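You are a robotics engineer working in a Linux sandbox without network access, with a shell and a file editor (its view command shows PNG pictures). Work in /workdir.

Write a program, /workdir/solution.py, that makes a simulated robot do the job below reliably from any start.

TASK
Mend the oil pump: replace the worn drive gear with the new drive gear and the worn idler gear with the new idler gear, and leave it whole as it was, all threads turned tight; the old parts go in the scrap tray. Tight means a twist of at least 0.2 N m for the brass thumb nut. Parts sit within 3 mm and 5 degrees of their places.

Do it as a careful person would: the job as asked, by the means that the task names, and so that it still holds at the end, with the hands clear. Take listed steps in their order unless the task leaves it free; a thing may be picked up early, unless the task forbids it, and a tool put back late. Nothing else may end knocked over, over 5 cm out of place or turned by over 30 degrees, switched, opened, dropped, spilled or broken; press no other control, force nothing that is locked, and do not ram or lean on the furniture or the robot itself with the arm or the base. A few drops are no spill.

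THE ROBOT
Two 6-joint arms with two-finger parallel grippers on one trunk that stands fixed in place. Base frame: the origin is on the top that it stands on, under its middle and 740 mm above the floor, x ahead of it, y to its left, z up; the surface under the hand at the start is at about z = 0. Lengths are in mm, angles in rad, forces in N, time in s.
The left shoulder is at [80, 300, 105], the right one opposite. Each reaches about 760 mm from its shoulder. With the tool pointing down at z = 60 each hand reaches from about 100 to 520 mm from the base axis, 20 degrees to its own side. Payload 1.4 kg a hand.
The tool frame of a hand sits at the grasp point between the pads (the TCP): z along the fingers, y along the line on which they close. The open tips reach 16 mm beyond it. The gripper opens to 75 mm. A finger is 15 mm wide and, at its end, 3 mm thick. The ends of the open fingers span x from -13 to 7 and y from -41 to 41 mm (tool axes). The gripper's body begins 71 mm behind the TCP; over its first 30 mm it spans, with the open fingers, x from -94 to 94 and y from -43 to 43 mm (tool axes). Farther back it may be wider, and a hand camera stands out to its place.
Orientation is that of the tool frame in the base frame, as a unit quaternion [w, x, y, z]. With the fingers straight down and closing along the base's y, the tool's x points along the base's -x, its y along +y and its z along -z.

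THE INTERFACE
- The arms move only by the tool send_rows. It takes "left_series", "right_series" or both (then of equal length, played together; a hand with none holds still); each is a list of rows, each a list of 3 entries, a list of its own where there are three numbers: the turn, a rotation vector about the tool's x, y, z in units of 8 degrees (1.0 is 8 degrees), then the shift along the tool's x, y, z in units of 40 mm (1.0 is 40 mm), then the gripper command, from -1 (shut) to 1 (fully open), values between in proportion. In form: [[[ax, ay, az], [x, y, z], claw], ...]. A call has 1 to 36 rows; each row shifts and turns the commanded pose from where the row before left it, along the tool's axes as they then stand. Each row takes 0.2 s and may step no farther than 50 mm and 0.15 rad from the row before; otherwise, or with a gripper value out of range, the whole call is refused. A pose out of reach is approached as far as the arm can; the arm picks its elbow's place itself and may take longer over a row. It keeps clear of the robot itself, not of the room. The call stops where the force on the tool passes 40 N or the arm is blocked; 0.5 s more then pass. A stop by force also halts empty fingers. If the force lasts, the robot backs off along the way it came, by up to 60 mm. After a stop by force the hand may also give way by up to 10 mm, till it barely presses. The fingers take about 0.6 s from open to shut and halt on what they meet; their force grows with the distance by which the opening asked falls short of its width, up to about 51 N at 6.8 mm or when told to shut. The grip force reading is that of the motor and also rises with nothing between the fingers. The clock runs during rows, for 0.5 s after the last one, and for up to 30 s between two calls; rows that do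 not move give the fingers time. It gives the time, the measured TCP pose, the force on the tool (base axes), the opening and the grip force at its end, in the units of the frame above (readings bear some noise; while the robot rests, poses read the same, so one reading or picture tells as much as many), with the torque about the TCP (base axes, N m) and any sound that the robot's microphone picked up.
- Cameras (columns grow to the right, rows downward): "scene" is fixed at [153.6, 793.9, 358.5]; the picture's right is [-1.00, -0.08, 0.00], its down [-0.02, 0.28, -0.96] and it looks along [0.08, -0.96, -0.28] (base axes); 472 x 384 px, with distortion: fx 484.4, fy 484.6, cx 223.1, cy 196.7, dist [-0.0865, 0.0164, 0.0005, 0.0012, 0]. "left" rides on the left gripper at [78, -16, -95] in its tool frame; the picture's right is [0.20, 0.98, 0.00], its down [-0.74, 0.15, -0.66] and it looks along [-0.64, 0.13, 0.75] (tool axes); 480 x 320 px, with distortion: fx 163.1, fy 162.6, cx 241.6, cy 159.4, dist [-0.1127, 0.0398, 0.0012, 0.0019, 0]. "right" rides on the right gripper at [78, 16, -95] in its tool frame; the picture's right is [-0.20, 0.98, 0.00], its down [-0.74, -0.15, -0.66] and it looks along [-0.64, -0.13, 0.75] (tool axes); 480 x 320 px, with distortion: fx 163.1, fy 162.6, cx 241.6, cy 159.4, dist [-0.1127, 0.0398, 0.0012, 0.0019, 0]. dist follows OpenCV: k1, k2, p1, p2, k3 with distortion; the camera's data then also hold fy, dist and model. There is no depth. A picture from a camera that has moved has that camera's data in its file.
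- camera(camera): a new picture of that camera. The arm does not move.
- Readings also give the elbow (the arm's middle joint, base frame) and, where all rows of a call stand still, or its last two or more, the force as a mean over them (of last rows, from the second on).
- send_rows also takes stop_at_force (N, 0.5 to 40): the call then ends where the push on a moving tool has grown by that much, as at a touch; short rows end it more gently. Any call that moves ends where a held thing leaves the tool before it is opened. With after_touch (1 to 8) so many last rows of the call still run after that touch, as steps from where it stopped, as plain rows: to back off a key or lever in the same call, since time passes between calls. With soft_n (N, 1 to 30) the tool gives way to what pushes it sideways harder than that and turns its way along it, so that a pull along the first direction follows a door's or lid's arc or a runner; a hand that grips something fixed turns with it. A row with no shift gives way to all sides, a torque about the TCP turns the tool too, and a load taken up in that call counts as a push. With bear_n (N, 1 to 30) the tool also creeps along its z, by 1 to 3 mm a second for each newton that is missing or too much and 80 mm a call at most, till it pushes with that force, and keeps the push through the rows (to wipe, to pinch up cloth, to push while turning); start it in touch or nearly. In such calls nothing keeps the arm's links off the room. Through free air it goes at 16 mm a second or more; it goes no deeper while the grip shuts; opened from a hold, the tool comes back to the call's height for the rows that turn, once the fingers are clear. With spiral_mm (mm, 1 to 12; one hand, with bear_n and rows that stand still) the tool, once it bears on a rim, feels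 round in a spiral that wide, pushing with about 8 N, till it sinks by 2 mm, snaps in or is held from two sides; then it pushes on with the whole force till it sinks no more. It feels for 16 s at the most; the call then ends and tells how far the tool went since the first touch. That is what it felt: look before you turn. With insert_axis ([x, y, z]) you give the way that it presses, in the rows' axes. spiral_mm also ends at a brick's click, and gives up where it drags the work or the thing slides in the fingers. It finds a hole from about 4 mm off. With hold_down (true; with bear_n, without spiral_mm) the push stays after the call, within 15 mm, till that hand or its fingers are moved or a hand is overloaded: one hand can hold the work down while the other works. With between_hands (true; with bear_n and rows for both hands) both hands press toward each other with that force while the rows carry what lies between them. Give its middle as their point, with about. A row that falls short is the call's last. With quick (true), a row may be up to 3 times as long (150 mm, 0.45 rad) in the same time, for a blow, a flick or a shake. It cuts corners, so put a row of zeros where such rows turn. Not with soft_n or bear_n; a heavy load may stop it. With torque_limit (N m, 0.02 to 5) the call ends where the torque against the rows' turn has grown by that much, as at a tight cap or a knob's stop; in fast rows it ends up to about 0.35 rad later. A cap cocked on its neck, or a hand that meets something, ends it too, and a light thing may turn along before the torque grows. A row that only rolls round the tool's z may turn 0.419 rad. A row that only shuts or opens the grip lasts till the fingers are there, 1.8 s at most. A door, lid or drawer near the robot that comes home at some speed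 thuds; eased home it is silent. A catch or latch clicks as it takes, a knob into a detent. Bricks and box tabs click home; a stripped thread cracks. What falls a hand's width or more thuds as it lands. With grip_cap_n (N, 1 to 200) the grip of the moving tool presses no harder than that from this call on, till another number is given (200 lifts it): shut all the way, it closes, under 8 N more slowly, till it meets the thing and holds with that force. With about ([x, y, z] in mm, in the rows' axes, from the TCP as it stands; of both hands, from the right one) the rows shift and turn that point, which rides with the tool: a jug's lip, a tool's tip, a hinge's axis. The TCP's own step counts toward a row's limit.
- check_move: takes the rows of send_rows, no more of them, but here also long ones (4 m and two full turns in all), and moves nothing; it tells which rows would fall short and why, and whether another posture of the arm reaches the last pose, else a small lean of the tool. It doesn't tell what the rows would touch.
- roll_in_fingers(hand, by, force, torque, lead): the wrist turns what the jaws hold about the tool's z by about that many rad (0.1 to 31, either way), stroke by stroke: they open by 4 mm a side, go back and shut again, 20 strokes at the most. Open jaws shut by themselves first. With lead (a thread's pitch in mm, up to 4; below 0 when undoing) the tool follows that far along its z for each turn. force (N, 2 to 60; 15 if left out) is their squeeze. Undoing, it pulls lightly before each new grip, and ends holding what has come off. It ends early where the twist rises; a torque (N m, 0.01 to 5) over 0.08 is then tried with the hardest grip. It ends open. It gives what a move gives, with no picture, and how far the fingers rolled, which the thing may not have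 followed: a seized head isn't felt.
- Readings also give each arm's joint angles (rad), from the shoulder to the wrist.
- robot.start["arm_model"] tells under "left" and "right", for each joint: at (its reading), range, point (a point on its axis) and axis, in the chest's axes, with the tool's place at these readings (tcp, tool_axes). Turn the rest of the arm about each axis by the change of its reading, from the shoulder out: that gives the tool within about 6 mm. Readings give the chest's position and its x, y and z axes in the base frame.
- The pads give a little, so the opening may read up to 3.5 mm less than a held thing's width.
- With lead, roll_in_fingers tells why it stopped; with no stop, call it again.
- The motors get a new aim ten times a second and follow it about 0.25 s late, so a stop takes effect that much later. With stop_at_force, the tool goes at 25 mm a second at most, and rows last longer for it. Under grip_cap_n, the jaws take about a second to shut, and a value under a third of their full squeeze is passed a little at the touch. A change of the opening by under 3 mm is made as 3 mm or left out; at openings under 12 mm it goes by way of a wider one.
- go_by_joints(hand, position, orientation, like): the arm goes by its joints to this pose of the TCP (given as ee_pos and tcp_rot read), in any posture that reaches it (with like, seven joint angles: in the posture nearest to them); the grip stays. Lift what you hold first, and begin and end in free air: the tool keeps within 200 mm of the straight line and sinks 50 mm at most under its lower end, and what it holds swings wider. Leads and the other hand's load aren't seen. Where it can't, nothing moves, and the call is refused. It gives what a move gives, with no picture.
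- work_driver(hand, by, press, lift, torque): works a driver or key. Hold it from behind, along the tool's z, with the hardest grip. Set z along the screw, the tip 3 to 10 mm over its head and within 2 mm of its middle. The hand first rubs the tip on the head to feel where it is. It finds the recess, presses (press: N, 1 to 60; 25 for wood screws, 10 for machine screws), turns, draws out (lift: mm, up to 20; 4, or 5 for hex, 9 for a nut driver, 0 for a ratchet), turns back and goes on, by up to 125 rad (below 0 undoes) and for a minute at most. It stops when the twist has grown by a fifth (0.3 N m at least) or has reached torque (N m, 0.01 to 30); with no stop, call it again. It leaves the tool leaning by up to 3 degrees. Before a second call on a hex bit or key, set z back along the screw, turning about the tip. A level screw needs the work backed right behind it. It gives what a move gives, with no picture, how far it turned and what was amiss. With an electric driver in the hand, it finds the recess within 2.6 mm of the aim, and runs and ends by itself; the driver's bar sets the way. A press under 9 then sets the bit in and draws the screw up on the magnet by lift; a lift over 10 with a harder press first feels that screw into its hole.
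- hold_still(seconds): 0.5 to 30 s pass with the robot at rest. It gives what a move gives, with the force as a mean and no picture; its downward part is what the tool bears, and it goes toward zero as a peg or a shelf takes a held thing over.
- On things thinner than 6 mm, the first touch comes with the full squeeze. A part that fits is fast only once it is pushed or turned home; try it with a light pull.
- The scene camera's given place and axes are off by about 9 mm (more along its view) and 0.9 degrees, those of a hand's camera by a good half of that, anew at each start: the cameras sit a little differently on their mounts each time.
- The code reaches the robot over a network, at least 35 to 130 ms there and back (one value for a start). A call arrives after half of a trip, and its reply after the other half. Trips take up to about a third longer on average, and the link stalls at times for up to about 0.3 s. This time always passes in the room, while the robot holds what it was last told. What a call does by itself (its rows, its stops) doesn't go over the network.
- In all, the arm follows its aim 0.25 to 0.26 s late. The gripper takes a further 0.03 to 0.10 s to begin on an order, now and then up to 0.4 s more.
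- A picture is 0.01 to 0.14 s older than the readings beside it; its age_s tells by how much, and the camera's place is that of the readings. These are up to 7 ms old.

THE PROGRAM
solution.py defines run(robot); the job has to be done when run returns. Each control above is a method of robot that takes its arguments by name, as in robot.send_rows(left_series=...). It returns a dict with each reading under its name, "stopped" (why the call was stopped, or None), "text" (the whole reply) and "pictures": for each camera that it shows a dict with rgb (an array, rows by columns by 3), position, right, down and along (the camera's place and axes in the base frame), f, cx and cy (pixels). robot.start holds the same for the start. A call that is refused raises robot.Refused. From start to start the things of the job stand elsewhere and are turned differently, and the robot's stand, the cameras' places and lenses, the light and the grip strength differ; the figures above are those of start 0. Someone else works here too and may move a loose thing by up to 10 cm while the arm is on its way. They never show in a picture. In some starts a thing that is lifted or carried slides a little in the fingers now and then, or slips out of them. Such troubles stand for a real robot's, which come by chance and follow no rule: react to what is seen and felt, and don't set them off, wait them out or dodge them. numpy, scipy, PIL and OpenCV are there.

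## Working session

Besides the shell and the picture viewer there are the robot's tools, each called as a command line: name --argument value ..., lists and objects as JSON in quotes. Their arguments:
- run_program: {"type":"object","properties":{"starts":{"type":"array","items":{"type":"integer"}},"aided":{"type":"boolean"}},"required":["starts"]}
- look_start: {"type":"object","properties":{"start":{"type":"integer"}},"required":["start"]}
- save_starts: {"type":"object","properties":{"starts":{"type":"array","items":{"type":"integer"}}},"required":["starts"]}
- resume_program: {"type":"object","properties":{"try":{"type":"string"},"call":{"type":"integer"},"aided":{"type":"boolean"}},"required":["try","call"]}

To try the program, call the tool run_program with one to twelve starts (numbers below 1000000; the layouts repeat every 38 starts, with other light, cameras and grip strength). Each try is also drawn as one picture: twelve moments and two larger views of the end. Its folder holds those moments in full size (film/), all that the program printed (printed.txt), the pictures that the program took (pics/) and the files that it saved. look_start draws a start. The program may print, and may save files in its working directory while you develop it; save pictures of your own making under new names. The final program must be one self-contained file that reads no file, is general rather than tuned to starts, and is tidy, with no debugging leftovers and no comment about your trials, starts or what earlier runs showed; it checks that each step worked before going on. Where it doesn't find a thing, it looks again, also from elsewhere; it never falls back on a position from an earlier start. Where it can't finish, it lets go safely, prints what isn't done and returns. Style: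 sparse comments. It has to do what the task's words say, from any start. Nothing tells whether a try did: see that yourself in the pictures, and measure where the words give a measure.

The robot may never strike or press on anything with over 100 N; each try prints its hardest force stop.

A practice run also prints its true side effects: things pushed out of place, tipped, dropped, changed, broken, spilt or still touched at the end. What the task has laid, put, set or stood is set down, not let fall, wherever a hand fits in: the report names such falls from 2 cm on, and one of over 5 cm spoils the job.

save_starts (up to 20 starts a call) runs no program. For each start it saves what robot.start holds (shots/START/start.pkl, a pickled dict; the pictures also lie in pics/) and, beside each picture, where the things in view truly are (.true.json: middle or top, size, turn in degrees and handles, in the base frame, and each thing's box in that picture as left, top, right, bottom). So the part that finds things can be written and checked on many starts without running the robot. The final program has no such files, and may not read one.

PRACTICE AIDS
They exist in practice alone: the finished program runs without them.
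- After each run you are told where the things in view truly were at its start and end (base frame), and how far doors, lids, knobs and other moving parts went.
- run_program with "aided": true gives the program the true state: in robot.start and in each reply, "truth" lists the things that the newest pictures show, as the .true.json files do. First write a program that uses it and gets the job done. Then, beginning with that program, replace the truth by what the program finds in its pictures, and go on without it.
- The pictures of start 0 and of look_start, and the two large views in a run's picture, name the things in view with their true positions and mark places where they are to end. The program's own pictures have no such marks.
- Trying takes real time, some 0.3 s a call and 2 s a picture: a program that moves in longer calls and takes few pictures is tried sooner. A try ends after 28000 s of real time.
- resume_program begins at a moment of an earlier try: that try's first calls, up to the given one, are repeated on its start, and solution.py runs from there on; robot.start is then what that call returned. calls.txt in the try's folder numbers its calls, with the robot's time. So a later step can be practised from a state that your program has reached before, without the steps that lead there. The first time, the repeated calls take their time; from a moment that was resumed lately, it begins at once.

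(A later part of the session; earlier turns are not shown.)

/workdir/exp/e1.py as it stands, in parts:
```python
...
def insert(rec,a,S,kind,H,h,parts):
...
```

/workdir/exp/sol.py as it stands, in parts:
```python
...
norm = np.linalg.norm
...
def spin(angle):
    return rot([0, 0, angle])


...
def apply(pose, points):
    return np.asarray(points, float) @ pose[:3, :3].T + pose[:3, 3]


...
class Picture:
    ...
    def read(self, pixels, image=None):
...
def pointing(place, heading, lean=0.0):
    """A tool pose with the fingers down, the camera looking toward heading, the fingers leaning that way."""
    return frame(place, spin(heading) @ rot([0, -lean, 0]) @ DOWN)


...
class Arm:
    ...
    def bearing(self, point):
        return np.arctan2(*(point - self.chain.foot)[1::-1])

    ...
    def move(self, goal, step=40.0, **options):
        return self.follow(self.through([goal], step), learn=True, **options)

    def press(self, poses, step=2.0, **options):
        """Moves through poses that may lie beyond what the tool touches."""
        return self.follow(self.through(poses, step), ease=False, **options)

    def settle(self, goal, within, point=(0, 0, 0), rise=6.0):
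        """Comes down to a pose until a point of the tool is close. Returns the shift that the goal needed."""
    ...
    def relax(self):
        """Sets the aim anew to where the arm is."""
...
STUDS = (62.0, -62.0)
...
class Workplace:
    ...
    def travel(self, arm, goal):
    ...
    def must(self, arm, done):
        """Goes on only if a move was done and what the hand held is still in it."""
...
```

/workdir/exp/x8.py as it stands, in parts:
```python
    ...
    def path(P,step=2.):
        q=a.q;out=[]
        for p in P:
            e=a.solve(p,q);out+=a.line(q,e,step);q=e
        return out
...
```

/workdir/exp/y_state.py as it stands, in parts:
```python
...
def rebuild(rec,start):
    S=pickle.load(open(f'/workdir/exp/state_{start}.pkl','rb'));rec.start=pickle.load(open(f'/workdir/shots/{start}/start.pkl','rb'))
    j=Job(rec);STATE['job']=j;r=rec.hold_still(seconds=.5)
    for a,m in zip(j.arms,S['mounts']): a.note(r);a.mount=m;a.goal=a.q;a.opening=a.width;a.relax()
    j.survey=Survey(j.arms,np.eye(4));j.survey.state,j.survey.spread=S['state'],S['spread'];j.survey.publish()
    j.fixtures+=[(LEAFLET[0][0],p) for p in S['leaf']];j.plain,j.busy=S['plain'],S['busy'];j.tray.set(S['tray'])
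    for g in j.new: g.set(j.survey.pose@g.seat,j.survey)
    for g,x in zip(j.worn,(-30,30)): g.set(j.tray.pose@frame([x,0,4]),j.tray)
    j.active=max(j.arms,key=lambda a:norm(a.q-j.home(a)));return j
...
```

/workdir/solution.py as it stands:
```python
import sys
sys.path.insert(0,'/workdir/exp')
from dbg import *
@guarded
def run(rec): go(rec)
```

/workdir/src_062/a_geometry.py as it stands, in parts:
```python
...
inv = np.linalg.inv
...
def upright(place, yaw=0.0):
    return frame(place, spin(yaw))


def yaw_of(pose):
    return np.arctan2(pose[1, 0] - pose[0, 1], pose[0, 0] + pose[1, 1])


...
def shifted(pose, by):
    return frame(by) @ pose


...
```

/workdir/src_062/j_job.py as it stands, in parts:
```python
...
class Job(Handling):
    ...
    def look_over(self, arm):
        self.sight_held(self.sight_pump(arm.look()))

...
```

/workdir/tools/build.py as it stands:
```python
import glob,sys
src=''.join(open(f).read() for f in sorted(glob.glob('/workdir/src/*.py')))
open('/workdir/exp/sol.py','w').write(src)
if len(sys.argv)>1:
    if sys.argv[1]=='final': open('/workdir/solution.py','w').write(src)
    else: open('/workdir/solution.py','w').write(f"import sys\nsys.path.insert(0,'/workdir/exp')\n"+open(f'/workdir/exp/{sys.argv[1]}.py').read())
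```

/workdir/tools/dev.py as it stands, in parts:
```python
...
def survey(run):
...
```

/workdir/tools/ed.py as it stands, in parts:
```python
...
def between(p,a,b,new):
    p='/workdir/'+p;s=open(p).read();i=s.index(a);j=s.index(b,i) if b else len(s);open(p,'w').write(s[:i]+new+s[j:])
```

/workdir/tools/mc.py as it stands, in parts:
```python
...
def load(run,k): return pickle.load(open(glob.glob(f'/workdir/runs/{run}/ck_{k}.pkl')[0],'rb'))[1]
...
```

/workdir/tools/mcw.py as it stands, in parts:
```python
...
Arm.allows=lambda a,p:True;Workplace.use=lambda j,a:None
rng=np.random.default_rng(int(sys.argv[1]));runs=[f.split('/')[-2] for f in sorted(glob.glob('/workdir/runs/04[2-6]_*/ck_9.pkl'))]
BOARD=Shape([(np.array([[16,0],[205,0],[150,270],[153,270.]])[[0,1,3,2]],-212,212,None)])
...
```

```bash
cd /workdir && for s in 1062 1057; do echo == $s; awk '/STEP screw/{c++} c>=2' runs/068_start$s/log.txt | grep -v "  pump\|  judge\|allowed\|strokes" | cut -c1-165 | head -44; awk '/STEP screw/{c++} c>=1' runs/068_start$s/log.txt | grep strokes | cut -d']' -f2- | sort | uniq -c; done
```

```text
== 1062
[573 1108] STEP screw a thumb nut tight
[573 1108]  choose thumb nut ('right', np.float64(1.18), 0.0, 27, 0, 0, 0) 0.3s
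[577 1124]   sight #124 thumb nut 0.96 0.96 0.55 [ 286.2 -209.6   -8.3    0.1    0.1  -83.8] d [-0.5 -0.6 -2.5] T[283.0, -213.0] z0.0 y-30.0 t0
[580 1127]   sight #125 thumb nut 0.96 0.96 0.56 [ 285.9 -209.8   -7.3    0.1    0.   -84.1] d [-0.2 -0.2  1. ] T[283.0, -213.0] z0.0 y-30.0 t0
[590 1140]   sight #126 thumb nut 0.94 0.95 0.56 [ 284.9 -209.4   -5.9    0.1    0.1  -84.3] d [-1.1  0.5  1.4] T[283.0, -213.0] z0.0 y-30.0 t0
[591 1141]  closed thumb nut 26.6 [0.5 1.2 1. ]
[593 1143]   held #127 0.86 0.87 0.52 [-2.  -0.2 20.5] d [-1.5 -0.3  0.  -0.1  0.8  0. ] at [ 286.1 -210.2   29.5    0.7    1.   -84.3] w 26.6 T[284.0, -213.0] z35.0
[595 1149]   held #128 0.88 0.89 0.47 [-2.1 -0.4 20.5] d [-0.1 -0.1  0.  -0.   0.2  0. ] at [ 224.6 -112.1  120.1   -0.2    0.1    6. ] w 26.6 T[223.0, -114.0] z124.
[598 1152]   held #129 0.88 0.88 0.50 [-2.  -0.5 20.5] d [ 0.1 -0.1 -0.  -0.   0.2  0. ] at [ 224.7 -113.1  105.    -0.1    0.5    6.1] w 26.6 T[223.0, -115.0] z108.
[602 1157]    press [-0.1  0.   9.5  0.   0.   5.1] [-1.7  0.9 10.8]
[604 1165]    press [ -3.   -6.1  16.2   0.4   0.9 158.8] [-0.2 -0.2 -1.3]
[604 1165]   pull True 123.8 [-0.2 -0.2 -1.3]
[607 1174]   held #130 0.89 0.89 0.44 [-2.  -0.5 20.6] d [0.  0.  0.  0.  0.3 0. ] at [ 224.9 -112.6  107.9   -0.2    0.2    5.3] w 26.6 T[223.0, -114.0] z111.0 y60.
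[609 1177]    press [-0.5  0.5  9.5 -0.2 -0.2  4.5] [-0.2  0.3  7.5]
[611 1184]    press [ -3.1  -5.1  15.6   0.2   0.7 159.5] [-0.5 -0.1 -1.2]
[611 1184]   pull True 123.3 [-0.5 -0.1 -1.2]
[614 1193]   held #131 0.88 0.88 0.52 [-2.  -0.5 20.5] d [-0.  -0.  -0.  -0.   0.1  0. ] at [ 224.8 -113.7  107.7   -0.1    0.3    5.4] w 26.6 T[223.0, -116.0] z111.
[624 1207]    press [ 0.9  0.7  9.5 -0.  -0.1  4.9] [-2.   1.1 12.2]
[626 1214]    press [ -2.3  -4.8  14.4  -0.    0.6 159.4] [-0.5  0.7 -2. ]
[626 1214]   pull True 122.1 [-0.5  0.7 -2. ]
[629 1223]   held #132 0.86 0.86 0.42 [-2.  -0.5 20.4] d [ 0.1 -0.  -0.1 -0.  -0.   0. ] at [ 224.6 -113.9  108.8    0.1    0.2    5.3] w 26.6 T[222.0, -116.0] z112.
[633 1229]    press [ 0.3  0.9  9.4  0.1 -0.2  4.5] [-1.6  0.9 10. ]
[635 1236]    press [ -1.9  -4.5  16.8   0.4   1.  159.5] [ 0.1 -0.1 -2.3]
[635 1236]   pull True 124.3 [ 0.1 -0.1 -2.3]
[636 1237] PRINT Trying to screw a thumb nut tight: the nut does not take the thread
[636 1237]  put right (array([112. ,  -4. ,   0. ,  -0. ,   0. , -71.8]), 0)
[638 1244]   held #133 0.74 0.75 0.75 0.52 [-1.9 -0.6 20.8] d [ 0.1 -0.1  0.4 -0.   0.3  0. ] at [111.8  -4.4  35.    0.1   0.4 -71.6] w 26.6 T[110.0, -8.0] z34.0 y-
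[640 1248]  let go [112.   -2.3   0.4   0.   -0.2 -71.6] [ 0.1  2.9 11.7]
[644 1253]   sight #134 thumb nut 0.95 0.95 0.55 [111.5  -3.6  -0.2  -0.   -0.2 -71.8] d [-1.  -1.1 -1.6] T[111.0, -7.0] z0.0 y-16.0 t0
[665 1292]  FOUND [('thumb nut', array([115.,  -7.,   8.]), 5, 'NoneType', 'T[111.0, -7.0] z0.0 y-16.0 t0')]
[674 1300]  choose thumb nut ('right', np.float64(1.57), 0.0, 27, 0, 0, 0) 0.4s
[677 1308]   sight #142 thumb nut 0.95 0.95 0.56 [113.9  -4.    0.4  -2.5   3.9  -0. ] d [-1.2  4.1  2.1] T[111.0, -7.0] z0.0 y-16.0 t0
[680 1311]   sight #143 thumb nut 0.94 0.94 0.59 [112.4  -4.7   0.6  -1.9   3.5   0.1] d [-1.5 -0.6  0.2] T[111.0, -7.0] z0.0 y-16.0 t0
[682 1313]   sight #144 thumb nut 0.93 0.94 0.58 [111.2  -5.    2.6  -1.9   3.4   0.2] d [-1.2 -0.4  1.9] T[111.0, -7.0] z0.0 y-16.0 t0
[683 1314]  closed thumb nut 27.0 [0.5 1.  0.1]
[685 1317]   held #145 0.78 0.80 0.49 [-1.  -0.5 19.6] d [-1.2 -0.3 -0.1 -0.1  0.4  0.1] at [113.8  -3.4  36.8  -0.9   4.    0.1] w 27.0 T[112.0, -5.0] z34.0 y-16.0 
[687 1321]   held #146 0.88 0.88 0.51 [-1.3 -0.7 19.6] d [-0.3 -0.1  0.1 -0.1 -0.   0. ] at [ 223.7 -113.9  117.3    0.1    0.4   67.6] w 27.0 T[221.0, -115.0] z118.
[690 1324]   held #147 0.88 0.88 0.54 [-1.4 -0.7 19.7] d [-0.1 -0.   0.1 -0.  -0.1  0. ] at [ 225.3 -113.9  106.     0.1    0.3   67.4] w 27.0 T[223.0, -115.0] z107.
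[696 1332]    press [ 0.7  2.2 10.4 -0.4 -0.7 66.4] [2.  1.1 7.5]
[698 1339]    press [  -1.5   -4.8    5.3    0.4    1.3 -139.2] [ -1.2   0.7 -14.9]
[698 1339]   pull False 112.0 [ -1.2   0.7 -14.9]
[699 1340]    stroke end 0.01 [ 0.   0.5 -2.9] grip 49.9 26.8 z 94.3 T[220.0, -112.0] z95.0 y-153.0 t0
[702 1348]    stroke end 0.04 [0.7 0.  0.1] grip 38.0 26.5 z 93.6 T[220.0, -112.0] z94.0 y12.0 t0
[705 1356]    stroke end 0.0 [-0.9 -0.5 -0.2] grip 48.7 26.9 z 92.9 T[220.0, -112.0] z93.0 y174.0 t0
      4    strokes left [-2.9  0.7]
      1    strokes left [-3.2 -3. ]
      2    strokes right [-0.7  2.9]
      7    strokes right [-0.8  2.8]
== 1057
[441 845] STEP screw a thumb nut tight
[441 845]  choose thumb nut ('right', np.float64(0.79), 0.0, 27, 0, 0, 0) 0.6s
[445 859]   sight #95 thumb nut 0.94 0.94 0.55 [ 235.  -106.7   -5.9    0.    -0.1 -147.2] d [ 1.9  0.6 -0.8] T[238.0, -111.0] z0.0 y-149.0 t0
[448 862]   sight #96 thumb nut 0.91 0.91 0.55 [ 235.  -106.3   -6.5    0.1   -0.1 -147.2] d [ 0.   0.4 -0.6] T[238.0, -111.0] z0.0 y-149.0 t0
[458 874]   sight #97 thumb nut 0.90 0.90 0.58 [ 234.1 -107.1   -4.7    0.    -0.1 -147.1] d [-0.8 -0.8  1.8] T[238.0, -111.0] z0.0 y-149.0 t0
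[460 876]   sight #98 thumb nut 0.89 0.88 0.52 [ 233.2 -107.5   -3.3    0.    -0.1 -147.1] d [-0.9 -0.4  1.4] T[238.0, -111.0] z0.0 y-149.0 t0
[461 877]  closed thumb nut 26.9 [1.7 0.5 0.3]
[463 880]   held #99 0.72 0.73 0.72 0.45 [ 0.3 -0.1 19.9] d [-0.6 -0.1  0.1 -0.   0.4  0. ] at [ 235.2 -107.    32.     0.5    0.2 -147. ] w 26.9 T[240.0, -111.0] z3
[465 888]   held #100 0.88 0.89 0.48 [ 0.1 -0.4 20. ] d [-0.2 -0.3  0.1 -0.1  0.4  0. ] at [209.4 -10.6 115.4  -0.4   0.6 -21.1] w 26.9 T[220.0, -14.0] z118.0 y-23.0
[468 890]   held #101 0.88 0.89 0.54 [ 0.  -0.5 20.2] d [-0.1 -0.1  0.2 -0.   0.4  0. ] at [211.5  -8.6 106.6  -0.5  -0.  -20.4] w 26.9 T[222.0, -12.0] z109.0 y-22.0
[470 893]    press [  0.3   0.    9.5  -0.   -0.1 -21.6] [-0.4  0.5 11.5]
[472 900]    press [ -1.5  -0.5  20.1  -0.4  -0.8 133.3] [-0.4 -1.2 -2.5]
[472 900]   pull True 127.5 [-0.4 -1.2 -2.5]
[475 910]   held #102 0.88 0.89 0.47 [-0.1 -0.5 20.3] d [-0.1 -0.   0.2 -0.   0.4 -0. ] at [213.   -9.4 108.   -0.5  -0.4 -21.3] w 26.9 T[224.0, -13.0] z110.0 y-22.0
[477 913]    press [ -0.1   1.1   9.4  -0.1  -0.2 -21.7] [-0.1  0.8 11. ]
[479 920]    press [  0.8  -1.   18.4  -0.7  -0.1 133.4] [-0.7 -2.1 -2.6]
[479 920]   pull True 125.9 [-0.7 -2.1 -2.6]
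[482 929]   held #103 0.89 0.89 0.55 [-0.1 -0.5 20.5] d [-0.  -0.   0.2 -0.   0.3  0. ] at [213.6  -8.8 107.9  -0.5  -0.4 -21.3] w 26.9 T[225.0, -13.0] z110.0 y-23.0
[484 932]    press [  0.2   0.4  10.1  -0.5  -0.9 -21.6] [1.7 1.7 3.7]
[486 940]    press [ -4.8  -5.6  17.8   0.5   0.5 133.5] [-1.5 -0.7 -1.3]
[486 940]   pull True 125.5 [-1.5 -0.7 -1.3]
[489 949]   held #104 0.87 0.87 0.50 [-0.2 -0.6 20.7] d [-0.1 -0.   0.1 -0.   0.2  0. ] at [211.7  -7.9 108.   -0.6  -0.3 -21.1] w 26.9 T[223.0, -12.0] z111.0 y-22.0
[495 957]    press [ -0.2  -0.3   8.8   0.1  -0.  -21.7] [-1.  -0.6  8.7]
[497 965]    press [ -5.   -4.4  17.2   0.3   0.5 133.4] [-0.8  0.2 -2.1]
[497 965]   pull True 125.0 [-0.8  0.2 -2.1]
[498 966] PRINT Trying to screw a thumb nut tight: the nut does not take the thread
[498 966]  put right (array([ 296. ,  -92. ,    0. ,   -0. ,    0. , -150.6]), 0)
[500 971]   held #105 0.73 0.74 0.74 0.51 [-0.1 -0.7 21.1] d [ 0.  -0.1  0.5 -0.1  0.4  0. ] at [ 293.   -93.3   34.2    0.5    0.5 -150.3] w 26.9 T[296.0, -99.0] z3
[503 976]  let go [ 296.1  -90.8   -5.8   -0.3   -0.2 -150.4] [-1.9 -0.2  9.8]
[507 980]   sight #106 thumb nut 0.94 0.94 0.52 [ 295.9  -90.2   -5.6   -0.3   -0.2 -150.5] d [ 0.1  0.6 -0.5] T[300.0, -96.0] z0.0 y-150.0 t0
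[528 1020]  FOUND [('thumb nut', array([298., -92.,   6.]), 4, 'NoneType', 'T[300.0, -96.0] z0.0 y-150.0 t0')]
[528 1020]  choose thumb nut ('right', np.float64(0.79), 0.0, 27, 0, 0, 0) 0.6s
[531 1026]   sight #114 thumb nut 0.92 0.92 0.50 [295.6 -91.   -6.8   3.3   2.4   0.2] d [-2.2  1.4 -2.7] T[300.0, -96.0] z0.0 y-150.0 t0
[534 1029]   sight #115 thumb nut 0.89 0.89 0.55 [294.7 -90.1  -6.7   3.3   2.4   0.5] d [-0.9  0.9  0. ] T[300.0, -96.0] z0.0 y-150.0 t0
[544 1041]   sight #116 thumb nut 0.89 0.90 0.58 [293.5 -89.9  -4.9   3.2   2.4   0.6] d [-1.2  0.1  1.8] T[300.0, -96.0] z0.0 y-150.0 t0
[548 1045]   sight #117 thumb nut 0.89 0.89 0.50 [292.7 -90.2  -3.9   3.2   2.4   0.5] d [-0.8 -0.2  1. ] T[300.0, -96.0] z0.0 y-150.0 t0
[549 1046]  closed thumb nut 27.0 [-0.3  1.  -0.5]
[551 1048]   held #118 0.69 0.71 0.71 0.48 [-0.9 -0.2 19. ] d [-0.4 -0.4 -0.  -0.1  0.3  0. ] at [295.5 -91.   29.9   3.4   2.5   0.4] w 26.9 T[302.0, -96.0] z34.0 y
[553 1057]   held #119 0.89 0.90 0.49 [-1.4 -0.3 19. ] d [-0.5 -0.   0.1 -0.1  0.1  0. ] at [211.7 -11.2 117.7  -0.    0.2 127.1] w 26.9 T[222.0, -15.0] z119.0 y-24.
[556 1059]   held #120 0.89 0.89 0.46 [-1.5 -0.2 19.2] d [-0.1  0.   0.1 -0.   0.1  0. ] at [212.7  -9.1 106.7  -0.2  -0.1 127. ] w 26.9 T[224.0, -13.0] z108.0 y-24.
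[560 1065]    press [ -2.    0.6   6.4   0.5  -0.3 126. ] [ 0.7  1.8 -0.6]
[562 1072]    press [  1.7  -1.9   4.4  -0.5   0.3 -79.7] [ -2.4  -2.4 -12. ]
[562 1072]   pull False 110.5 [ -2.4  -2.4 -12. ]
[563 1073]    stroke end 0.0 [-0.7 -1.1 -2.8] grip 51.7 26.9 z 94.3 T[220.0, -12.0] z94.0 y131.0 t0
      4    strokes left [-2.7  0.9]
      4    strokes left [-2.9  0.7]
      7    strokes right [-0.6  3. ]
```

```bash
cd /workdir && cat > /tmp/nutstat.py <<'E'
import sys;sys.path.insert(0,'/workdir/exp')
import sol,harness,pickle,glob,re,numpy as np
from sol import *
np.set_printoptions(precision=1,suppress=True,linewidth=190)
num=lambda s:np.array(re.findall(r'-?\d+\.?\d*',s),float)
rows=[]
for f in sorted(glob.glob('/workdir/runs/0[4-6]*/log.txt')):
    L=open(f).read().split('\n');d=f[:-7];on=False;held=[];st=None;side='?'
    if not glob.glob(d+'ck_9.pkl'): continue
    try: j=pickle.load(open(d+'ck_9.pkl','rb'))[1]
    except Exception as e: continue
    P=j.survey.pose
    ends=[num(l.split(' T[')[1])[:2] for l in L if 'stroke end' in l and ' T[' in l]
    for i,l in enumerate(L):
        if 'STEP' in l: on='screw a thumb nut tight' in l;held=[];tries=0
        if not on: continue
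        if 'choose' in l and 'None' not in l: side=l.split("('")[1][0];held=[];tries=0
        if ' held #' in l and ' T[' in l:
            at=num(l.split(' at [')[1].split(']')[0]);T=num(l.split(' T[')[1]);loc=num(l.split(' [',1)[1].split(']')[0]) 
            if at[2]>95: held.append((at,T,loc))
        if '   press [' in l and 'press [' not in L[i-1] and ' held #' not in L[i+1] and 'pull' not in L[i+1] and held:
            pr=num(l.split('press [')[1]);res=next((x for x in L[i:i+6] if ' pull ' in x),'')
            at,T,loc=held[-1];studs=[apply(P,[0,y,0])[:2] for y in STUDS];es=min(studs,key=lambda s:norm(s-at[:2]))
            E=[e for e in ends if norm(e-T[:2])<15]
            if not E: continue
            ts=np.median(E,0);bias=np.mean([(T[:2]-ts)-(at[:2]-es) for at,T,_ in held[-2:]],0);zb=np.mean([T[2]-at[2] for at,T,_ in held[-2:]])
            pe=bias+(P[:2,:2]@pr[:2]);tries+=1
            h=j.arms['lr'.index(side)].bearing(np.r_[es,0])+1.6
            rows.append((d.split('/')[-2][:14],side,tries,'pull False' in res,pr[2],*bias,zb,*pe,*(spin(-h)[:2,:2]@bias),pr[8]))
import collections
print(len(rows),collections.Counter((r[2],r[3]) for r in rows))
for s in 'lr':
    A=np.array([r[4:] for r in rows if r[1]==s and r[2]==1]);print(s,len(A),'z bias_xy zb pe bias_head F',A.mean(0),A.std(0))
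A=np.array([(norm(r[8:10]),r[4],r[3]) for r in rows])
for lo,hi in ((0,1),(1,1.5),(1.5,2),(2,2.5),(2.5,3),(3,9)):
    m=(A[:,0]>=lo)&(A[:,0]<hi);print(lo,hi,m.sum(),'took',A[m,2].mean().round(2),'sunk',(A[m,1]<8).mean().round(2))
for r in rows:
    if not r[3] or r[2]>1: print(*r[:4],np.array(r[4:]))
E
python3 /tmp/nutstat.py 2>&1 | tail -50
```

```text
93 Counter({(1, True): 65, (1, False): 9, (2, False): 6, (3, False): 5, (4, False): 5, (2, True): 3})
l 17 z bias_xy zb pe bias_head F [ 6.9 -0.3 -0.3  1.6 -0.4 -0.7 -0.4 -0.1  6.4] [2.4 0.7 1.3 1.7 0.8 1.1 1.  1.1 2.7]
r 57 z bias_xy zb pe bias_head F [ 7.1  0.8 -0.7 -0.4  0.2 -0.1 -1.1 -0.1  6.2] [ 2.4  0.8  0.9 15.2  1.3  1.1  1.1  0.5  3.3]
0 1 36 took 0.97 sunk 0.83
1 1.5 19 took 0.74 sunk 0.63
1.5 2 7 took 0.86 sunk 0.57
2 2.5 10 took 0.5 sunk 0.2
2.5 3 10 took 0.4 sunk 0.0
3 9 11 took 0.36 sunk 0.09
041_start32 l 1 False [12.7 -0.6  2.4 -2.3 -0.2  1.2  0.9  2.3 12.7]
041_start32 l 2 False [12.9 -1.2  1.3 -2.  -0.9  0.1 -0.2  1.7  6. ]
041_start32 l 3 False [12.4 -1.9  0.6 -1.1 -2.4  0.6 -1.2  1.6 11. ]
041_start32 l 4 False [12.4 -1.6  0.9 -0.9 -1.3  0.5 -0.7  1.6 12. ]
041_start32 l 1 False [10.5 -1.8  0.4  0.6 -1.2 -0.6 -1.2  1.4  8.1]
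041_start32 l 2 False [10.6 -2.  -0.2  0.5 -2.3 -1.7 -1.7  1.  12. ]
042_start58 r 1 False [10.3  1.  -1.2  2.8  1.2 -1.8 -1.5 -0.4  9. ]
042_start58 r 2 True [ 5.1  1.2 -1.7  2.8 -0.  -0.3 -2.  -0.4  5.2]
045_start81 r 1 False [10.2  1.2 -1.5  2.5  2.  -1.7 -1.8 -0.6  7. ]
045_start81 r 2 True [ 4.6  0.9 -1.5  2.4  0.2  0.3 -1.7 -0.3  6.4]
046_start116 r 1 False [15.7 -2.3  2.5 -4.5 -0.8  3.5  3.1 -1.3 22.7]
046_start116 r 2 False [15.4 -2.   2.7 -4.1 -1.8  3.4  3.  -1.6 21.8]
046_start116 r 3 False [15.3 -2.2  2.6 -4.  -1.5  3.3  3.1 -1.5 21.8]
046_start116 r 4 False [15.1 -1.9  2.  -3.7 -1.6  2.5  2.6 -1.  18.1]
046_start79 r 1 False [11.6 -1.5  1.3 -7.5 -0.7  2.5  2.  -0.  11.2]
046_start79 r 2 False [12.4 -1.3  0.7 -6.5 -1.4  1.5  1.4  0.3  7.2]
046_start79 r 3 False [11.9 -1.1  0.1 -5.5 -1.   0.4  0.9  0.6 14.4]
046_start79 r 4 False [11.9 -1.3  0.1 -5.8 -0.7  0.9  1.1  0.8 13.1]
046_start91 r 1 False [ 8.8  1.6 -1.5  3.1  2.1 -1.8 -2.2  0.2  7.9]
046_start91 r 2 True [ 4.1  1.9 -1.7  3.5 -0.5  0.4 -2.6  0.1  0.7]
068_start1057 r 1 False [ 9.5  1.8 -1.1  2.5  2.1 -1.1 -2.1  0.2 11.5]
068_start1057 r 2 False [ 9.4  2.  -1.2  2.2  1.9 -0.1 -2.4  0.2 11. ]
068_start1057 r 3 False [10.1  2.5 -1.6  2.   2.7 -1.2 -2.9  0.3  3.7]
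068_start1057 r 4 False [ 8.8  2.6 -1.8  2.5  2.4 -2.1 -3.2  0.5  8.7]
068_start1062 r 1 False [ 9.5  2.7 -1.6  3.5  2.6 -1.6 -3.1 -0.5 10.8]
068_start1062 r 2 False [ 9.5  2.5 -1.4  3.   2.  -0.9 -2.8 -0.6  7.5]
068_start1062 r 3 False [ 9.5  2.5 -1.6  3.2  3.4 -0.9 -2.9 -0.4 12.2]
068_start1062 r 4 False [ 9.4  2.1 -1.9  3.2  2.4 -1.  -2.9  0.1 10. ]
```

```bash
cd /workdir && python3 - <<'E'
import sys;sys.path.insert(0,'/workdir/tools')
from ed import *
between('src/j_job.py','        def tool(z, heading=high, shift=0):','            self.must(arm, arm.press([tool(91, high, shift)]))','''        def held():
            return shifted(nut.local, [nearer, 0, 0])

        def tool(z, heading=high, shift=0):
            yaw = yaw_of(pointing([0, 0, 0], heading) @ nut.local)
            return upright(apply(self.survey.pose, [0, nut.seat[1, 3], z]) + shift, yaw) @ inv(held())

        nearer = 0.0
        self.travel(arm, tool(118))
        self.look_over(arm)
        arm.relax()
        for nearer in (1.0, 2.8, -0.8, 1.0, -2.8):  # a picture tells poorly how far the nut is from the camera
            self.must(arm, arm.move(tool(107), 8))
            self.look_over(arm)
            shift = arm.settle(tool(100), 0.7, held()[:3, 3])
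''')
E
grep -n "^def shifted" -A4 src/a_geometry.py; python3 tools/build.py y; cat /tmp/w2.txt | cut -c1-150 | grep -v "True 0" | tr -s ' ' | sed 's/, /,/g'
```

```text
79:def shifted(pose, by):
80-    return frame(by) @ pose
81-
82-
83-def nudged(pose, step):
89 7 idler tray [ 169. -285.6 18.3] 90 -164 True 1 r24/-0.6/0/0 ->88 l11/0.7/0/0 ->0 r11/0.0/0/0
67 8 cover pump [159.2 5.1 10. ] 0 0 False 3
84 4 drive leaf [445.3 -68.6 18.3] 90 -171 False 3
116 6 drive tray [ 189.9 -358.9 18.3] 90 -132 True 1 r11/0.6/0/4 ->0 r11/0.0/0/0
80 5 idler tray [ 196.7 -369.8 18.3] 90 -90 True 2 r24/0.0/0/0
84 8 cover tray [ 313.2 -362.2 10. ] 0 0 False 3
78 9 nut leaf [ 335.5 -186.1 10. ] 0 0 False 3
74 8 cover pump [ 153.8 -147. 10. ] 0 0 False 3
82 8 cover leaf [ 434.4 -231. 10. ] 0 0 False 3
89 9 nut pole [ 62.9 -21.1 13.2] 90 -76 True 2 r27/0.0/-0.7/7 ->95 r27/0.6/0/0 ->22 r27/0.0/0/0
77 6 drive tray [ 153.1 -265.5 18.3] 90 -154 True 2 r24/-0.6/0/0 ->88 l11/0.7/0/0 ->0 r11/0.0/0/0
89 8 cover pump [ 164.5 -259.6 10. ] 0 0 True 1 r54/-0.3/0/0 ->0 r54/0.0/0/0
77 8 cover pump [210.5 -72.4 10. ] 0 0 False 3
78 8 cover pump [ 74.9 -157. 10. ] 0 0 True 1 l54/0.4/0/0
88 8 cover pump [ 75. -135.4 10. ] 0 0 True 1 r54/0.2/0/0
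89 8 cover pump [354.5 -1.8 10. ] 0 0 False 3
88 5 idler tray [ 174.5 -319.2 18.3] 90 -127 True 1 r43/0.3/0/4
74 9 nut leaf [357.1 -84.6 13.2] 90 -8 False 3
90 9 nut leaf [438. -43.6 10. ] 0 0 False 3
{('idler','leaf'): [0,0,0,0,0,0,0,0],('idler','pump'): [0,0,0,0,0,0,0,0,0,0,0,0,0,0,0,0,0,0],('drive','pump'): [0,0,0,
```

run_program --starts '[1062,1057,1066,1058]' --aided true

```text
start 1062: the program ran to its end; ended at 998 s after 532 calls; force stops 0; side effects: none; picture: runs/069_start1062/film.png
truly, at the start (base frame, mm): new drive gear middle [330.0, 86.0, 34.0], turned -150.0 degrees; new idler gear middle [433.0, 229.0, 25.0], turned -177.0 degrees; pump cover middle [220.0, -50.0, 79.0], turned -90.0 degrees; brass thumb nut middle [220.0, 12.0, 95.0], turned -90.0 degrees; brass thumb nut middle [220.0, -112.0, 95.0], turned -90.0 degrees; worn drive gear middle [220.0, -34.0, 69.0], turned -90.0 degrees; scrap tray top [221.0, -382.0, 4.0], turned -104.0 degrees; scrap tray middle [221.0, -382.0, 15.0], turned -104.0 degrees; leaflet middle [450.0, -173.0, 133.0], turned -91.0 degrees; exhaust valve box middle [-40.0, -450.0, 14.0], turned -96.0 degrees
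truly, at the end (base frame, mm): new drive gear middle [220.0, -34.0, 69.0], turned 90.0 degrees; pump cover middle [220.0, -50.0, 79.0], turned -90.0 degrees; brass thumb nut middle [220.0, 12.0, 95.0], turned -36.0 degrees; brass thumb nut middle [220.0, -112.0, 95.0], turned 46.0 degrees; worn drive gear middle [198.0, -409.0, 38.0], turned 118.0 degrees; worn idler gear middle [243.0, -360.0, 29.0], turned 135.0 degrees; scrap tray top [221.0, -382.0, 4.0], turned -104.0 degrees; scrap tray middle [221.0, -382.0, 15.0], turned -104.0 degrees; exhaust valve box middle [-40.0, -450.0, 14.0], turned -96.0 degrees; leaflet middle [450.0, -173.0, 133.0], turned -91.0 degrees
A thumb nut is tight: the twist reads 0.48 N m.
A thumb nut is tight: the twist reads 0.61 N m.
The pump is mended.
sim 997.8 calls 532 pics 97 cpu 39

start 1057: the program ran to its end; ended at 1056 s after 528 calls; force stops 0; side effects: none; picture: runs/069_start1057/film.png
truly, at the start (base frame, mm): new drive gear middle [397.0, 35.0, 34.0], turned -36.0 degrees; new idler gear middle [333.0, 168.0, 25.0], turned -119.0 degrees; pump cover middle [220.0, 50.0, 79.0], turned -90.0 degrees; brass thumb nut middle [220.0, 112.0, 95.0], turned -90.0 degrees; brass thumb nut middle [220.0, -12.0, 95.0], turned -90.0 degrees; worn drive gear middle [220.0, 66.0, 69.0], turned -90.0 degrees; scrap tray top [356.0, -233.0, 4.0], turned -86.0 degrees; scrap tray middle [356.0, -233.0, 15.0], turned -86.0 degrees; leaflet middle [591.0, 23.0, 133.0], turned -89.0 degrees
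truly, at the end (base frame, mm): new drive gear middle [220.0, 66.0, 69.0], turned -53.0 degrees; pump cover middle [221.0, 50.0, 79.0], turned -90.0 degrees; brass thumb nut middle [220.0, 112.0, 95.0], turned 19.0 degrees; brass thumb nut middle [220.0, -12.0, 95.0], turned -8.0 degrees; worn drive gear middle [341.0, -264.0, 38.0], turned -150.0 degrees; worn idler gear middle [374.0, -203.0, 29.0], turned -144.0 degrees; scrap tray top [356.0, -233.0, 4.0], turned -86.0 degrees; scrap tray middle [356.0, -233.0, 15.0], turned -86.0 degrees
A thumb nut is tight: the twist reads 0.59 N m.
A thumb nut is tight: the twist reads 0.51 N m.
The pump is mended.
sim 1056.3 calls 528 pics 102 cpu 71

start 1066: the program ran to its end; ended at 1364 s after 873 calls; force stops 0; side effects: none; picture: runs/069_start1066/film.png
truly, at the start (base frame, mm): new drive gear middle [85.0, 141.0, 34.0], turned 33.0 degrees; new idler gear middle [96.0, -9.0, 25.0], turned 140.0 degrees; pump cover middle [170.0, -150.0, 79.0], turned -90.0 degrees; brass thumb nut middle [170.0, -88.0, 95.0], turned -90.0 degrees; brass thumb nut middle [170.0, -212.0, 95.0], turned -90.0 degrees; worn drive gear middle [170.0, -134.0, 69.0], turned -90.0 degrees; scrap tray top [272.0, -419.0, 4.0], turned -53.0 degrees; scrap tray middle [272.0, -419.0, 15.0], turned -53.0 degrees; leaflet middle [408.0, -43.0, 133.0], turned -84.0 degrees
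truly, at the end (base frame, mm): new drive gear middle [170.0, -134.0, 69.0], turned 18.0 degrees; pump cover middle [170.0, -150.0, 79.0], turned -90.0 degrees; brass thumb nut middle [170.0, -88.0, 95.0], turned 34.0 degrees; brass thumb nut middle [170.0, -212.0, 95.0], turned -66.0 degrees; worn drive gear middle [244.0, -409.0, 38.0], turned 177.0 degrees; worn idler gear middle [306.0, -434.0, 29.0], turned -52.0 degrees; scrap tray top [272.0, -419.0, 4.0], turned -53.0 degrees; scrap tray middle [272.0, -419.0, 15.0], turned -53.0 degrees; exhaust valve box middle [-90.0, -550.0, 14.0], turned -96.0 degrees
Trying to fit the new drive gear: the new drive gear does not go in
A thumb nut is tight: the twist reads 0.68 N m.
A thumb nut is tight: the twist reads 0.48 N m.
The pump is mended.
sim 1364.0 calls 873 pics 124 cpu 73

start 1058: the program ran to its end; ended at 1267 s after 644 calls; force stops 0; side effects: none; picture: runs/069_start1058/film.png
truly, at the start (base frame, mm): new drive gear middle [158.0, 193.0, 34.0], turned 39.0 degrees; new idler gear middle [94.0, 11.0, 25.0], turned -41.0 degrees; pump cover middle [220.0, 0.0, 79.0], turned -90.0 degrees; brass thumb nut middle [220.0, 62.0, 95.0], turned -90.0 degrees; brass thumb nut middle [220.0, -62.0, 95.0], turned -90.0 degrees; worn drive gear middle [220.0, 16.0, 69.0], turned -90.0 degrees; scrap tray top [241.0, -330.0, 4.0], turned -105.0 degrees; scrap tray middle [241.0, -330.0, 15.0], turned -105.0 degrees; leaflet middle [527.0, -113.0, 133.0], turned -78.0 degrees
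truly, at the end (base frame, mm): new drive gear middle [220.0, 16.0, 69.0], turned -89.0 degrees; pump cover middle [220.0, -1.0, 79.0], turned -90.0 degrees; brass thumb nut middle [220.0, 62.0, 95.0], turned -32.0 degrees; brass thumb nut middle [220.0, -62.0, 95.0], turned -5.0 degrees; worn drive gear middle [222.0, -355.0, 38.0], turned -150.0 degrees; worn idler gear middle [268.0, -306.0, 29.0], turned -3.0 degrees; scrap tray top [241.0, -330.0, 4.0], turned -105.0 degrees; scrap tray middle [241.0, -330.0, 15.0], turned -105.0 degrees; exhaust valve box middle [-40.0, -400.0, 14.0], turned -96.0 degrees
Trying to fit the new drive gear: the new drive gear is not where it was
A thumb nut is tight: the twist reads 0.51 N m.
A thumb nut is tight: the twist reads 0.48 N m.
The pump is mended.
sim 1267.0 calls 644 pics 122 cpu 92
```

```bash
cd /workdir && python3 tools/build.py final && for s in 1062 1057 1066 1058; do echo == $s; awk '/STEP screw/{c++} c>=1' runs/069_start$s/log.txt | grep "press \[\| pull " | awk '/press/{if(!p)printf "%s ",$0;p=1} /pull/{print $3,$4;p=0}' | tr -s ' ' | cut -c1-110; done; echo; awk '/STEP fit the new drive/{c=1} /STEP fit the new idler/{c=0} c' runs/069_start1066/log.txt | grep -v "  pump\|  judge\|allowed" | tr -s ' ' | cut -c1-175 | awk 'NR<=22 || /PRINT|choose|FOUND|let go/'
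```

```text
== 1062
[390 689] press [ 0.3 0.8 5.1 0.2 -0.3 51.7] [-0.4 1.3 4.7] pull False
[463 843] press [-2. 1.8 9.6 0. -0.3 3.6] [-0.7 1.2 12.2] pull True
[478 873] press [-3.6 2.7 4.5 0.4 -0.4 3.9] [-1.6 1.6 4.8] pull False
== 1057
[392 744] press [ -0.3 0.1 5.7 0.2 0.3 -14.4] [ 0.8 -0.5 4.5] pull False
[462 896] press [-0.8 1.3 8.9 -0.2 -0.5 4.6] [0.8 1.9 7. ] pull True
[477 927] press [-4.3 1.4 4.7 0.1 -0. 4.7] [ 1.5 -0.1 0.9] pull False
== 1066
[720 1051] press [ 0.1 -0.2 5.8 -0.2 0.1 9.2] [-2.7 0.3 6.8] pull False
[777 1175] press [ 0. 0.2 5.7 -0.6 -0.3 10.7] [0.4 1.7 2.1] pull False
== 1058
[530 999] press [ -0.3 0.9 5.2 -0.1 -0.1 -15.5] [1.6 0.1 4.6] pull False
[592 1135] press [ -2.2 1.7 4.4 0.3 -0.3 -31.8] [0.4 0.7 1.9] pull False

[363 636] STEP fit the new drive gear
[407 643] choose new drive gear ('left', np.float64(5.89), 0.2, 11, 0, 0, 0) 0.3s
[411 655] sight #63 new drive gear 0.62 [ 81.9 142.7 -2.9 -1.6 0.2 0.2] d [ 5.3 -1.5 2.4] T[85.0, 141.0] z0.0 y33.0 t0
[414 657] sight #64 new drive gear 0.60 [ 82.1 143.3 -3.9 -1.5 0.3 0.2] d [ 0.2 0.6 -1. ] T[85.0, 141.0] z0.0 y33.0 t0
[416 660] sight #65 new drive gear 0.64 [ 82.1 143.8 -4.4 -1.4 0.4 -0.1] d [-0. 0.5 -0.5] T[85.0, 141.0] z0.0 y33.0 t0
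[417 661] closed new drive gear 11.2 [0.5 0.4 0.3]
[419 663] held #66 0.55 [ 7.6 0.1 52.4] d [ 0.1 0.3 0.1 -0. 0. 0.4] at [ 78.8 146. 30.9 -1.4 0.4 -0.8] w 11.2 T[81.0, 145.0] z35.0 y33.0 t1
[419 663] sort False [array([1.71, 0.24, 0.41, 0.18]), array([-0.17, 0.05, 0.38, 0.18])]
[421 668] held #67 0.49 [ 7.6 0. 52.6] d [-0. -0. 0.2 0. -0. 0.3] at [ 175.6 -124.2 111.4 -0.6 3.2 -51.9] w 11.2 T[162.0, -124.0] z105.0 y-18.0 t1
[424 671] held #68 0.25 0.45 0.27 0.26 [ 8. 0.1 52.6] d [ 0.4 0.1 -0. -0.1 0.4 0.1] at [ 174.1 -123.4 80.2 -0. -0.5 -51.8] w 11.2 T[160.0, -127.0] z74.0 y-18.0 t2
[426 673] held #69 0.19 0.36 0.24 0.17 [ 8. 0.1 52.5] d [ 0. -0. -0.1 -0.2 0.3 -0.4] at [ 173.7 -125.8 67. -0. 4.4 -51.3] w 11.2 T[160.0, -127.0] z61.0 y-18.0 t3
[430 679] press [ 1.3 -5.8 30.5 -0.3 6.5 -53.9] [-0.1 -2.9 3.2]
[431 681] press [ 0.2 -5.5 30.5 -0.1 8. -54.2] [ 1. -3.6 3.3]
[432 684] press [ -1.7 -5.2 28. -0.3 2.2 -54.1] [-1.7 4.3 1.4]
[436 689] held #70 0.23 0.32 0.21 0.19 [ 8.1 0.1 52.3] d [ 0. 0. -0.1 -0.1 0.2 -0.4] at [ 174.5 -127.8 69.2 0. 5.3 -51.4] w 11.2 T[162.0, -129.0] z63.0 y-18.0 t4
[438 692] press [ -0.4 -5.1 30.2 -0.2 6.8 -54. ] [-0.7 -3.9 3.2]
[439 694] press [ 1.1 -4.9 30.8 -0.4 8.5 -54.1] [ 0.7 -4.4 3.4]
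[440 697] press [ -1. -4. 28. -0.3 2.3 -54.2] [-0.5 4.1 1.6]
[444 701] held #71 0.25 0.32 0.25 0.20 [ 8.1 0.2 52.2] d [ 0. 0.1 -0.1 -0.1 0.3 -0. ] at [ 174.6 -127.3 71.7 -0.2 5.4 -47.3] w 11.2 T[161.0, -128.0] z66.0 y-14.0 t4
[450 710] press [ -1. -5.7 30.4 -0.3 7. -49.7] [ 0.8 -3.9 3.4]
[451 712] press [ 0.6 -4.9 30.8 0.1 8.5 -49.6] [-0.2 -4.3 3.5]
[452 716] press [ -1.6 -3.9 28.2 -0.2 2.5 -49.6] [-1.4 3.7 2.7]
[506 797] PRINT Trying to fit the new drive gear: the new drive gear does not go in
[510 805] let go [160.9 -2.7 -1.1 -0. 0.3 -23.8] [-0.7 -0.6 10. ]
[535 852] FOUND [('new drive gear', array([158., -4., 20.]), 2, 'NoneType', 'T[156.0, -11.0] z0.0 y9.0 t0')]
[554 860] choose new drive gear ('right', np.float64(1.18), 0.0, 11, 0, 0, 0) 0.4s
[593 911] let go [ 175.7 -121.4 32.9 -0.3 -0.7 20.7] [-0.5 -0.8 -1.8]
```

```bash
cd /workdir && awk '/STEP fit the new drive/{c=1} /STEP fit the new idler/{c=0} c' runs/069_start1066/log.txt | grep "  pump" | tr -s ' ' | cut -c1-100; echo; grep "  pump" runs/069_start1066/log.txt | head -12 | tr -s ' ' | cut -c1-100; grep choose runs/069_start1066/log.txt | cut -c1-70; echo; cat runs/0[46]*/log.txt | grep "  pump #" | awk '{print $5}' | python3 -c "
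import sys,numpy as np
a=np.array([float(x) for x in sys.stdin]);print(len(a),np.histogram(a,[0,.01,.2,.3,.4,.5,.6,.7,.8,1.01])[0])"; grep -n "^def slide" -A22 src/*.py | cut -d- -f3- ; ls runs/069_start1066
```

```text
[421 668] pump #67 0.18 [-0.1 0.1 -0.1 0. 0. -0. ]
[424 671] pump #68 0.14 [-0. 0. -0. 0. 0. -0.]
[426 673] pump #69 0.18 [-0. 0. -0. 0. 0. -0.]
[436 689] pump #70 0.15 [-0. 0. -0. 0. 0. -0.]
[444 701] pump #71 0.17 [-0. 0. -0. 0. 0. -0.]
[456 720] pump #72 0.15 [-0. 0. -0. 0. 0. -0.]
[472 744] pump #73 0.13 [-0. 0. -0. 0. 0. -0.]
[488 767] pump #74 0.15 [-0. 0. -0. 0. 0. -0.]
[496 780] pump #75 0.08 [-0. 0. -0. 0. 0. -0.]
[567 879] pump #89 0.83 [-0.5 -0.5 -1.1 -0.4 0.2 0.1]
[570 882] pump #90 0.88 [ 1. 0.4 -0.2 0.1 -0.1 -0.1]
[572 883] pump #91 0.86 [ 0. 0.8 0. 0.2 -0. -0. ]
[582 897] pump #92 0.86 [-0.4 0.4 -0.2 0. 0. 0.1]
[593 911] pump #93 0.89 [ 0.5 -1.3 -0.2 -0.3 -0.1 0.1]

[92 240] pump #31 0.79 [-1.4 -1. -0.7 -0.6 -0.1 0.3]
[95 242] pump #32 0.80 [-0.1 -0.5 0.1 -0.1 -0.1 -0. ]
[97 245] pump #33 0.80 [ 0.5 0. -0.2 -0. -0.1 -0. ]
[150 356] pump #37 0.74 [-0. 0.9 0.4 0.3 0.1 -0.1]
[153 359] pump #38 0.70 [ 0.3 0.4 0.3 0.1 -0.1 0. ]
[155 361] pump #39 0.76 [ 0.1 0.3 -0.1 0. -0. 0.1]
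[251 532] pump #43 0.76 [-0.1 -0.5 -0.7 -0.2 0. -0. ]
[254 535] pump #44 0.77 [ 0.3 -0.5 0.2 -0.1 -0.1 -0.1]
[256 537] pump #45 0.79 [ 0.9 -0.6 0.1 -0.1 -0.1 -0.1]
[296 573] pump #49 0.89 [-0.9 0.2 -0.1 0. 0.1 0. ]
[299 576] pump #50 0.90 [ 0.1 -0.4 0.2 -0. -0. -0. ]
[301 578] pump #51 0.92 [ 0.3 -0.2 -0. -0. -0.1 -0. ]
[248 524]  choose cover ('right', 0.0, 0.0, 54, 0, 0, 0) 0.2s
[293 566]  choose worn drive gear ('right', np.float64(1.18), 0.0, 11,
[340 603]  choose worn idler gear ('right', np.float64(5.5), 0.0, 11, 
[407 643]  choose new drive gear ('left', np.float64(5.89), 0.2, 11, 0
[554 860]  choose new drive gear ('right', np.float64(1.18), 0.0, 11, 
[632 926]  choose new idler gear ('right', np.float64(1.57), 0.0, 11, 
[666 971]  choose cover ('right', 0.0, 0.0, 54, 0, 0, 0) 0.0s
[700 1025]  choose thumb nut ('right', np.float64(1.57), 0.0, 27, 0, 0
[759 1151]  choose thumb nut ('right', np.float64(1.57), 0.0, 27, 0, 0

1971 [   0   10    0    0    0    3   52  534 1372]
src/b_vision.py:200:def slide(pose, view, reach):
    """The pose, moved across the line of sight by up to reach, at which a view's edges show best."""
    picture, edges = view[0], view[1](pose).moved(pose)
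    if len(edges) < 10:
        return pose
    edges = edges[::1 + len(edges) // 300]
    pixels, normals = edges.in_picture(picture)
    middle = edges.points.mean(0)
    centre, depth = picture.project(middle), (middle - picture.eye) @ picture.pose[:3, 2]
    span = int(reach * picture.focal[0] / depth) + 1
    steps = np.linspace(-span, span, min(2 * span + 1, 41))
    shifts = np.array(list(itertools.product(steps, steps)))
    at, across = pixels + shifts[:, None], normals * (0.6 + steps[1] - steps[0])
    strength = contrast(picture.read(at + across) - picture.read(at - across), edges.kind)
    score = (np.minimum(strength, 0.4) * np.where(edges.kind == ANY, 0.6, 1) * picture.shows(at)).sum(1)
    best = shifts[(score * (1 - 0.1 * (norm(shifts, axis=1) / span) ** 2)).argmax()]
    return shifted(pose, picture.eye + depth * picture.rays(centre + best)[0] - middle)


def spread_of(shift, turn):
    """A covariance from standard deviations in mm and degrees."""
    return np.diag(np.r_[np.broadcast_to(shift, 3), rad(np.broadcast_to(turn, 3))] ** 2 + 1e-12)

calls.txt
ck_0.pkl
ck_1.pkl
ck_10.pkl
ck_11.pkl
ck_12.pkl
ck_2.pkl
ck_3.pkl
ck_4.pkl
ck_5.pkl
ck_6.pkl
ck_7.pkl
ck_8.pkl
ck_9.pkl
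data.pkl
film
film.png
log.txt
pics
printed.txt
solution.py
```

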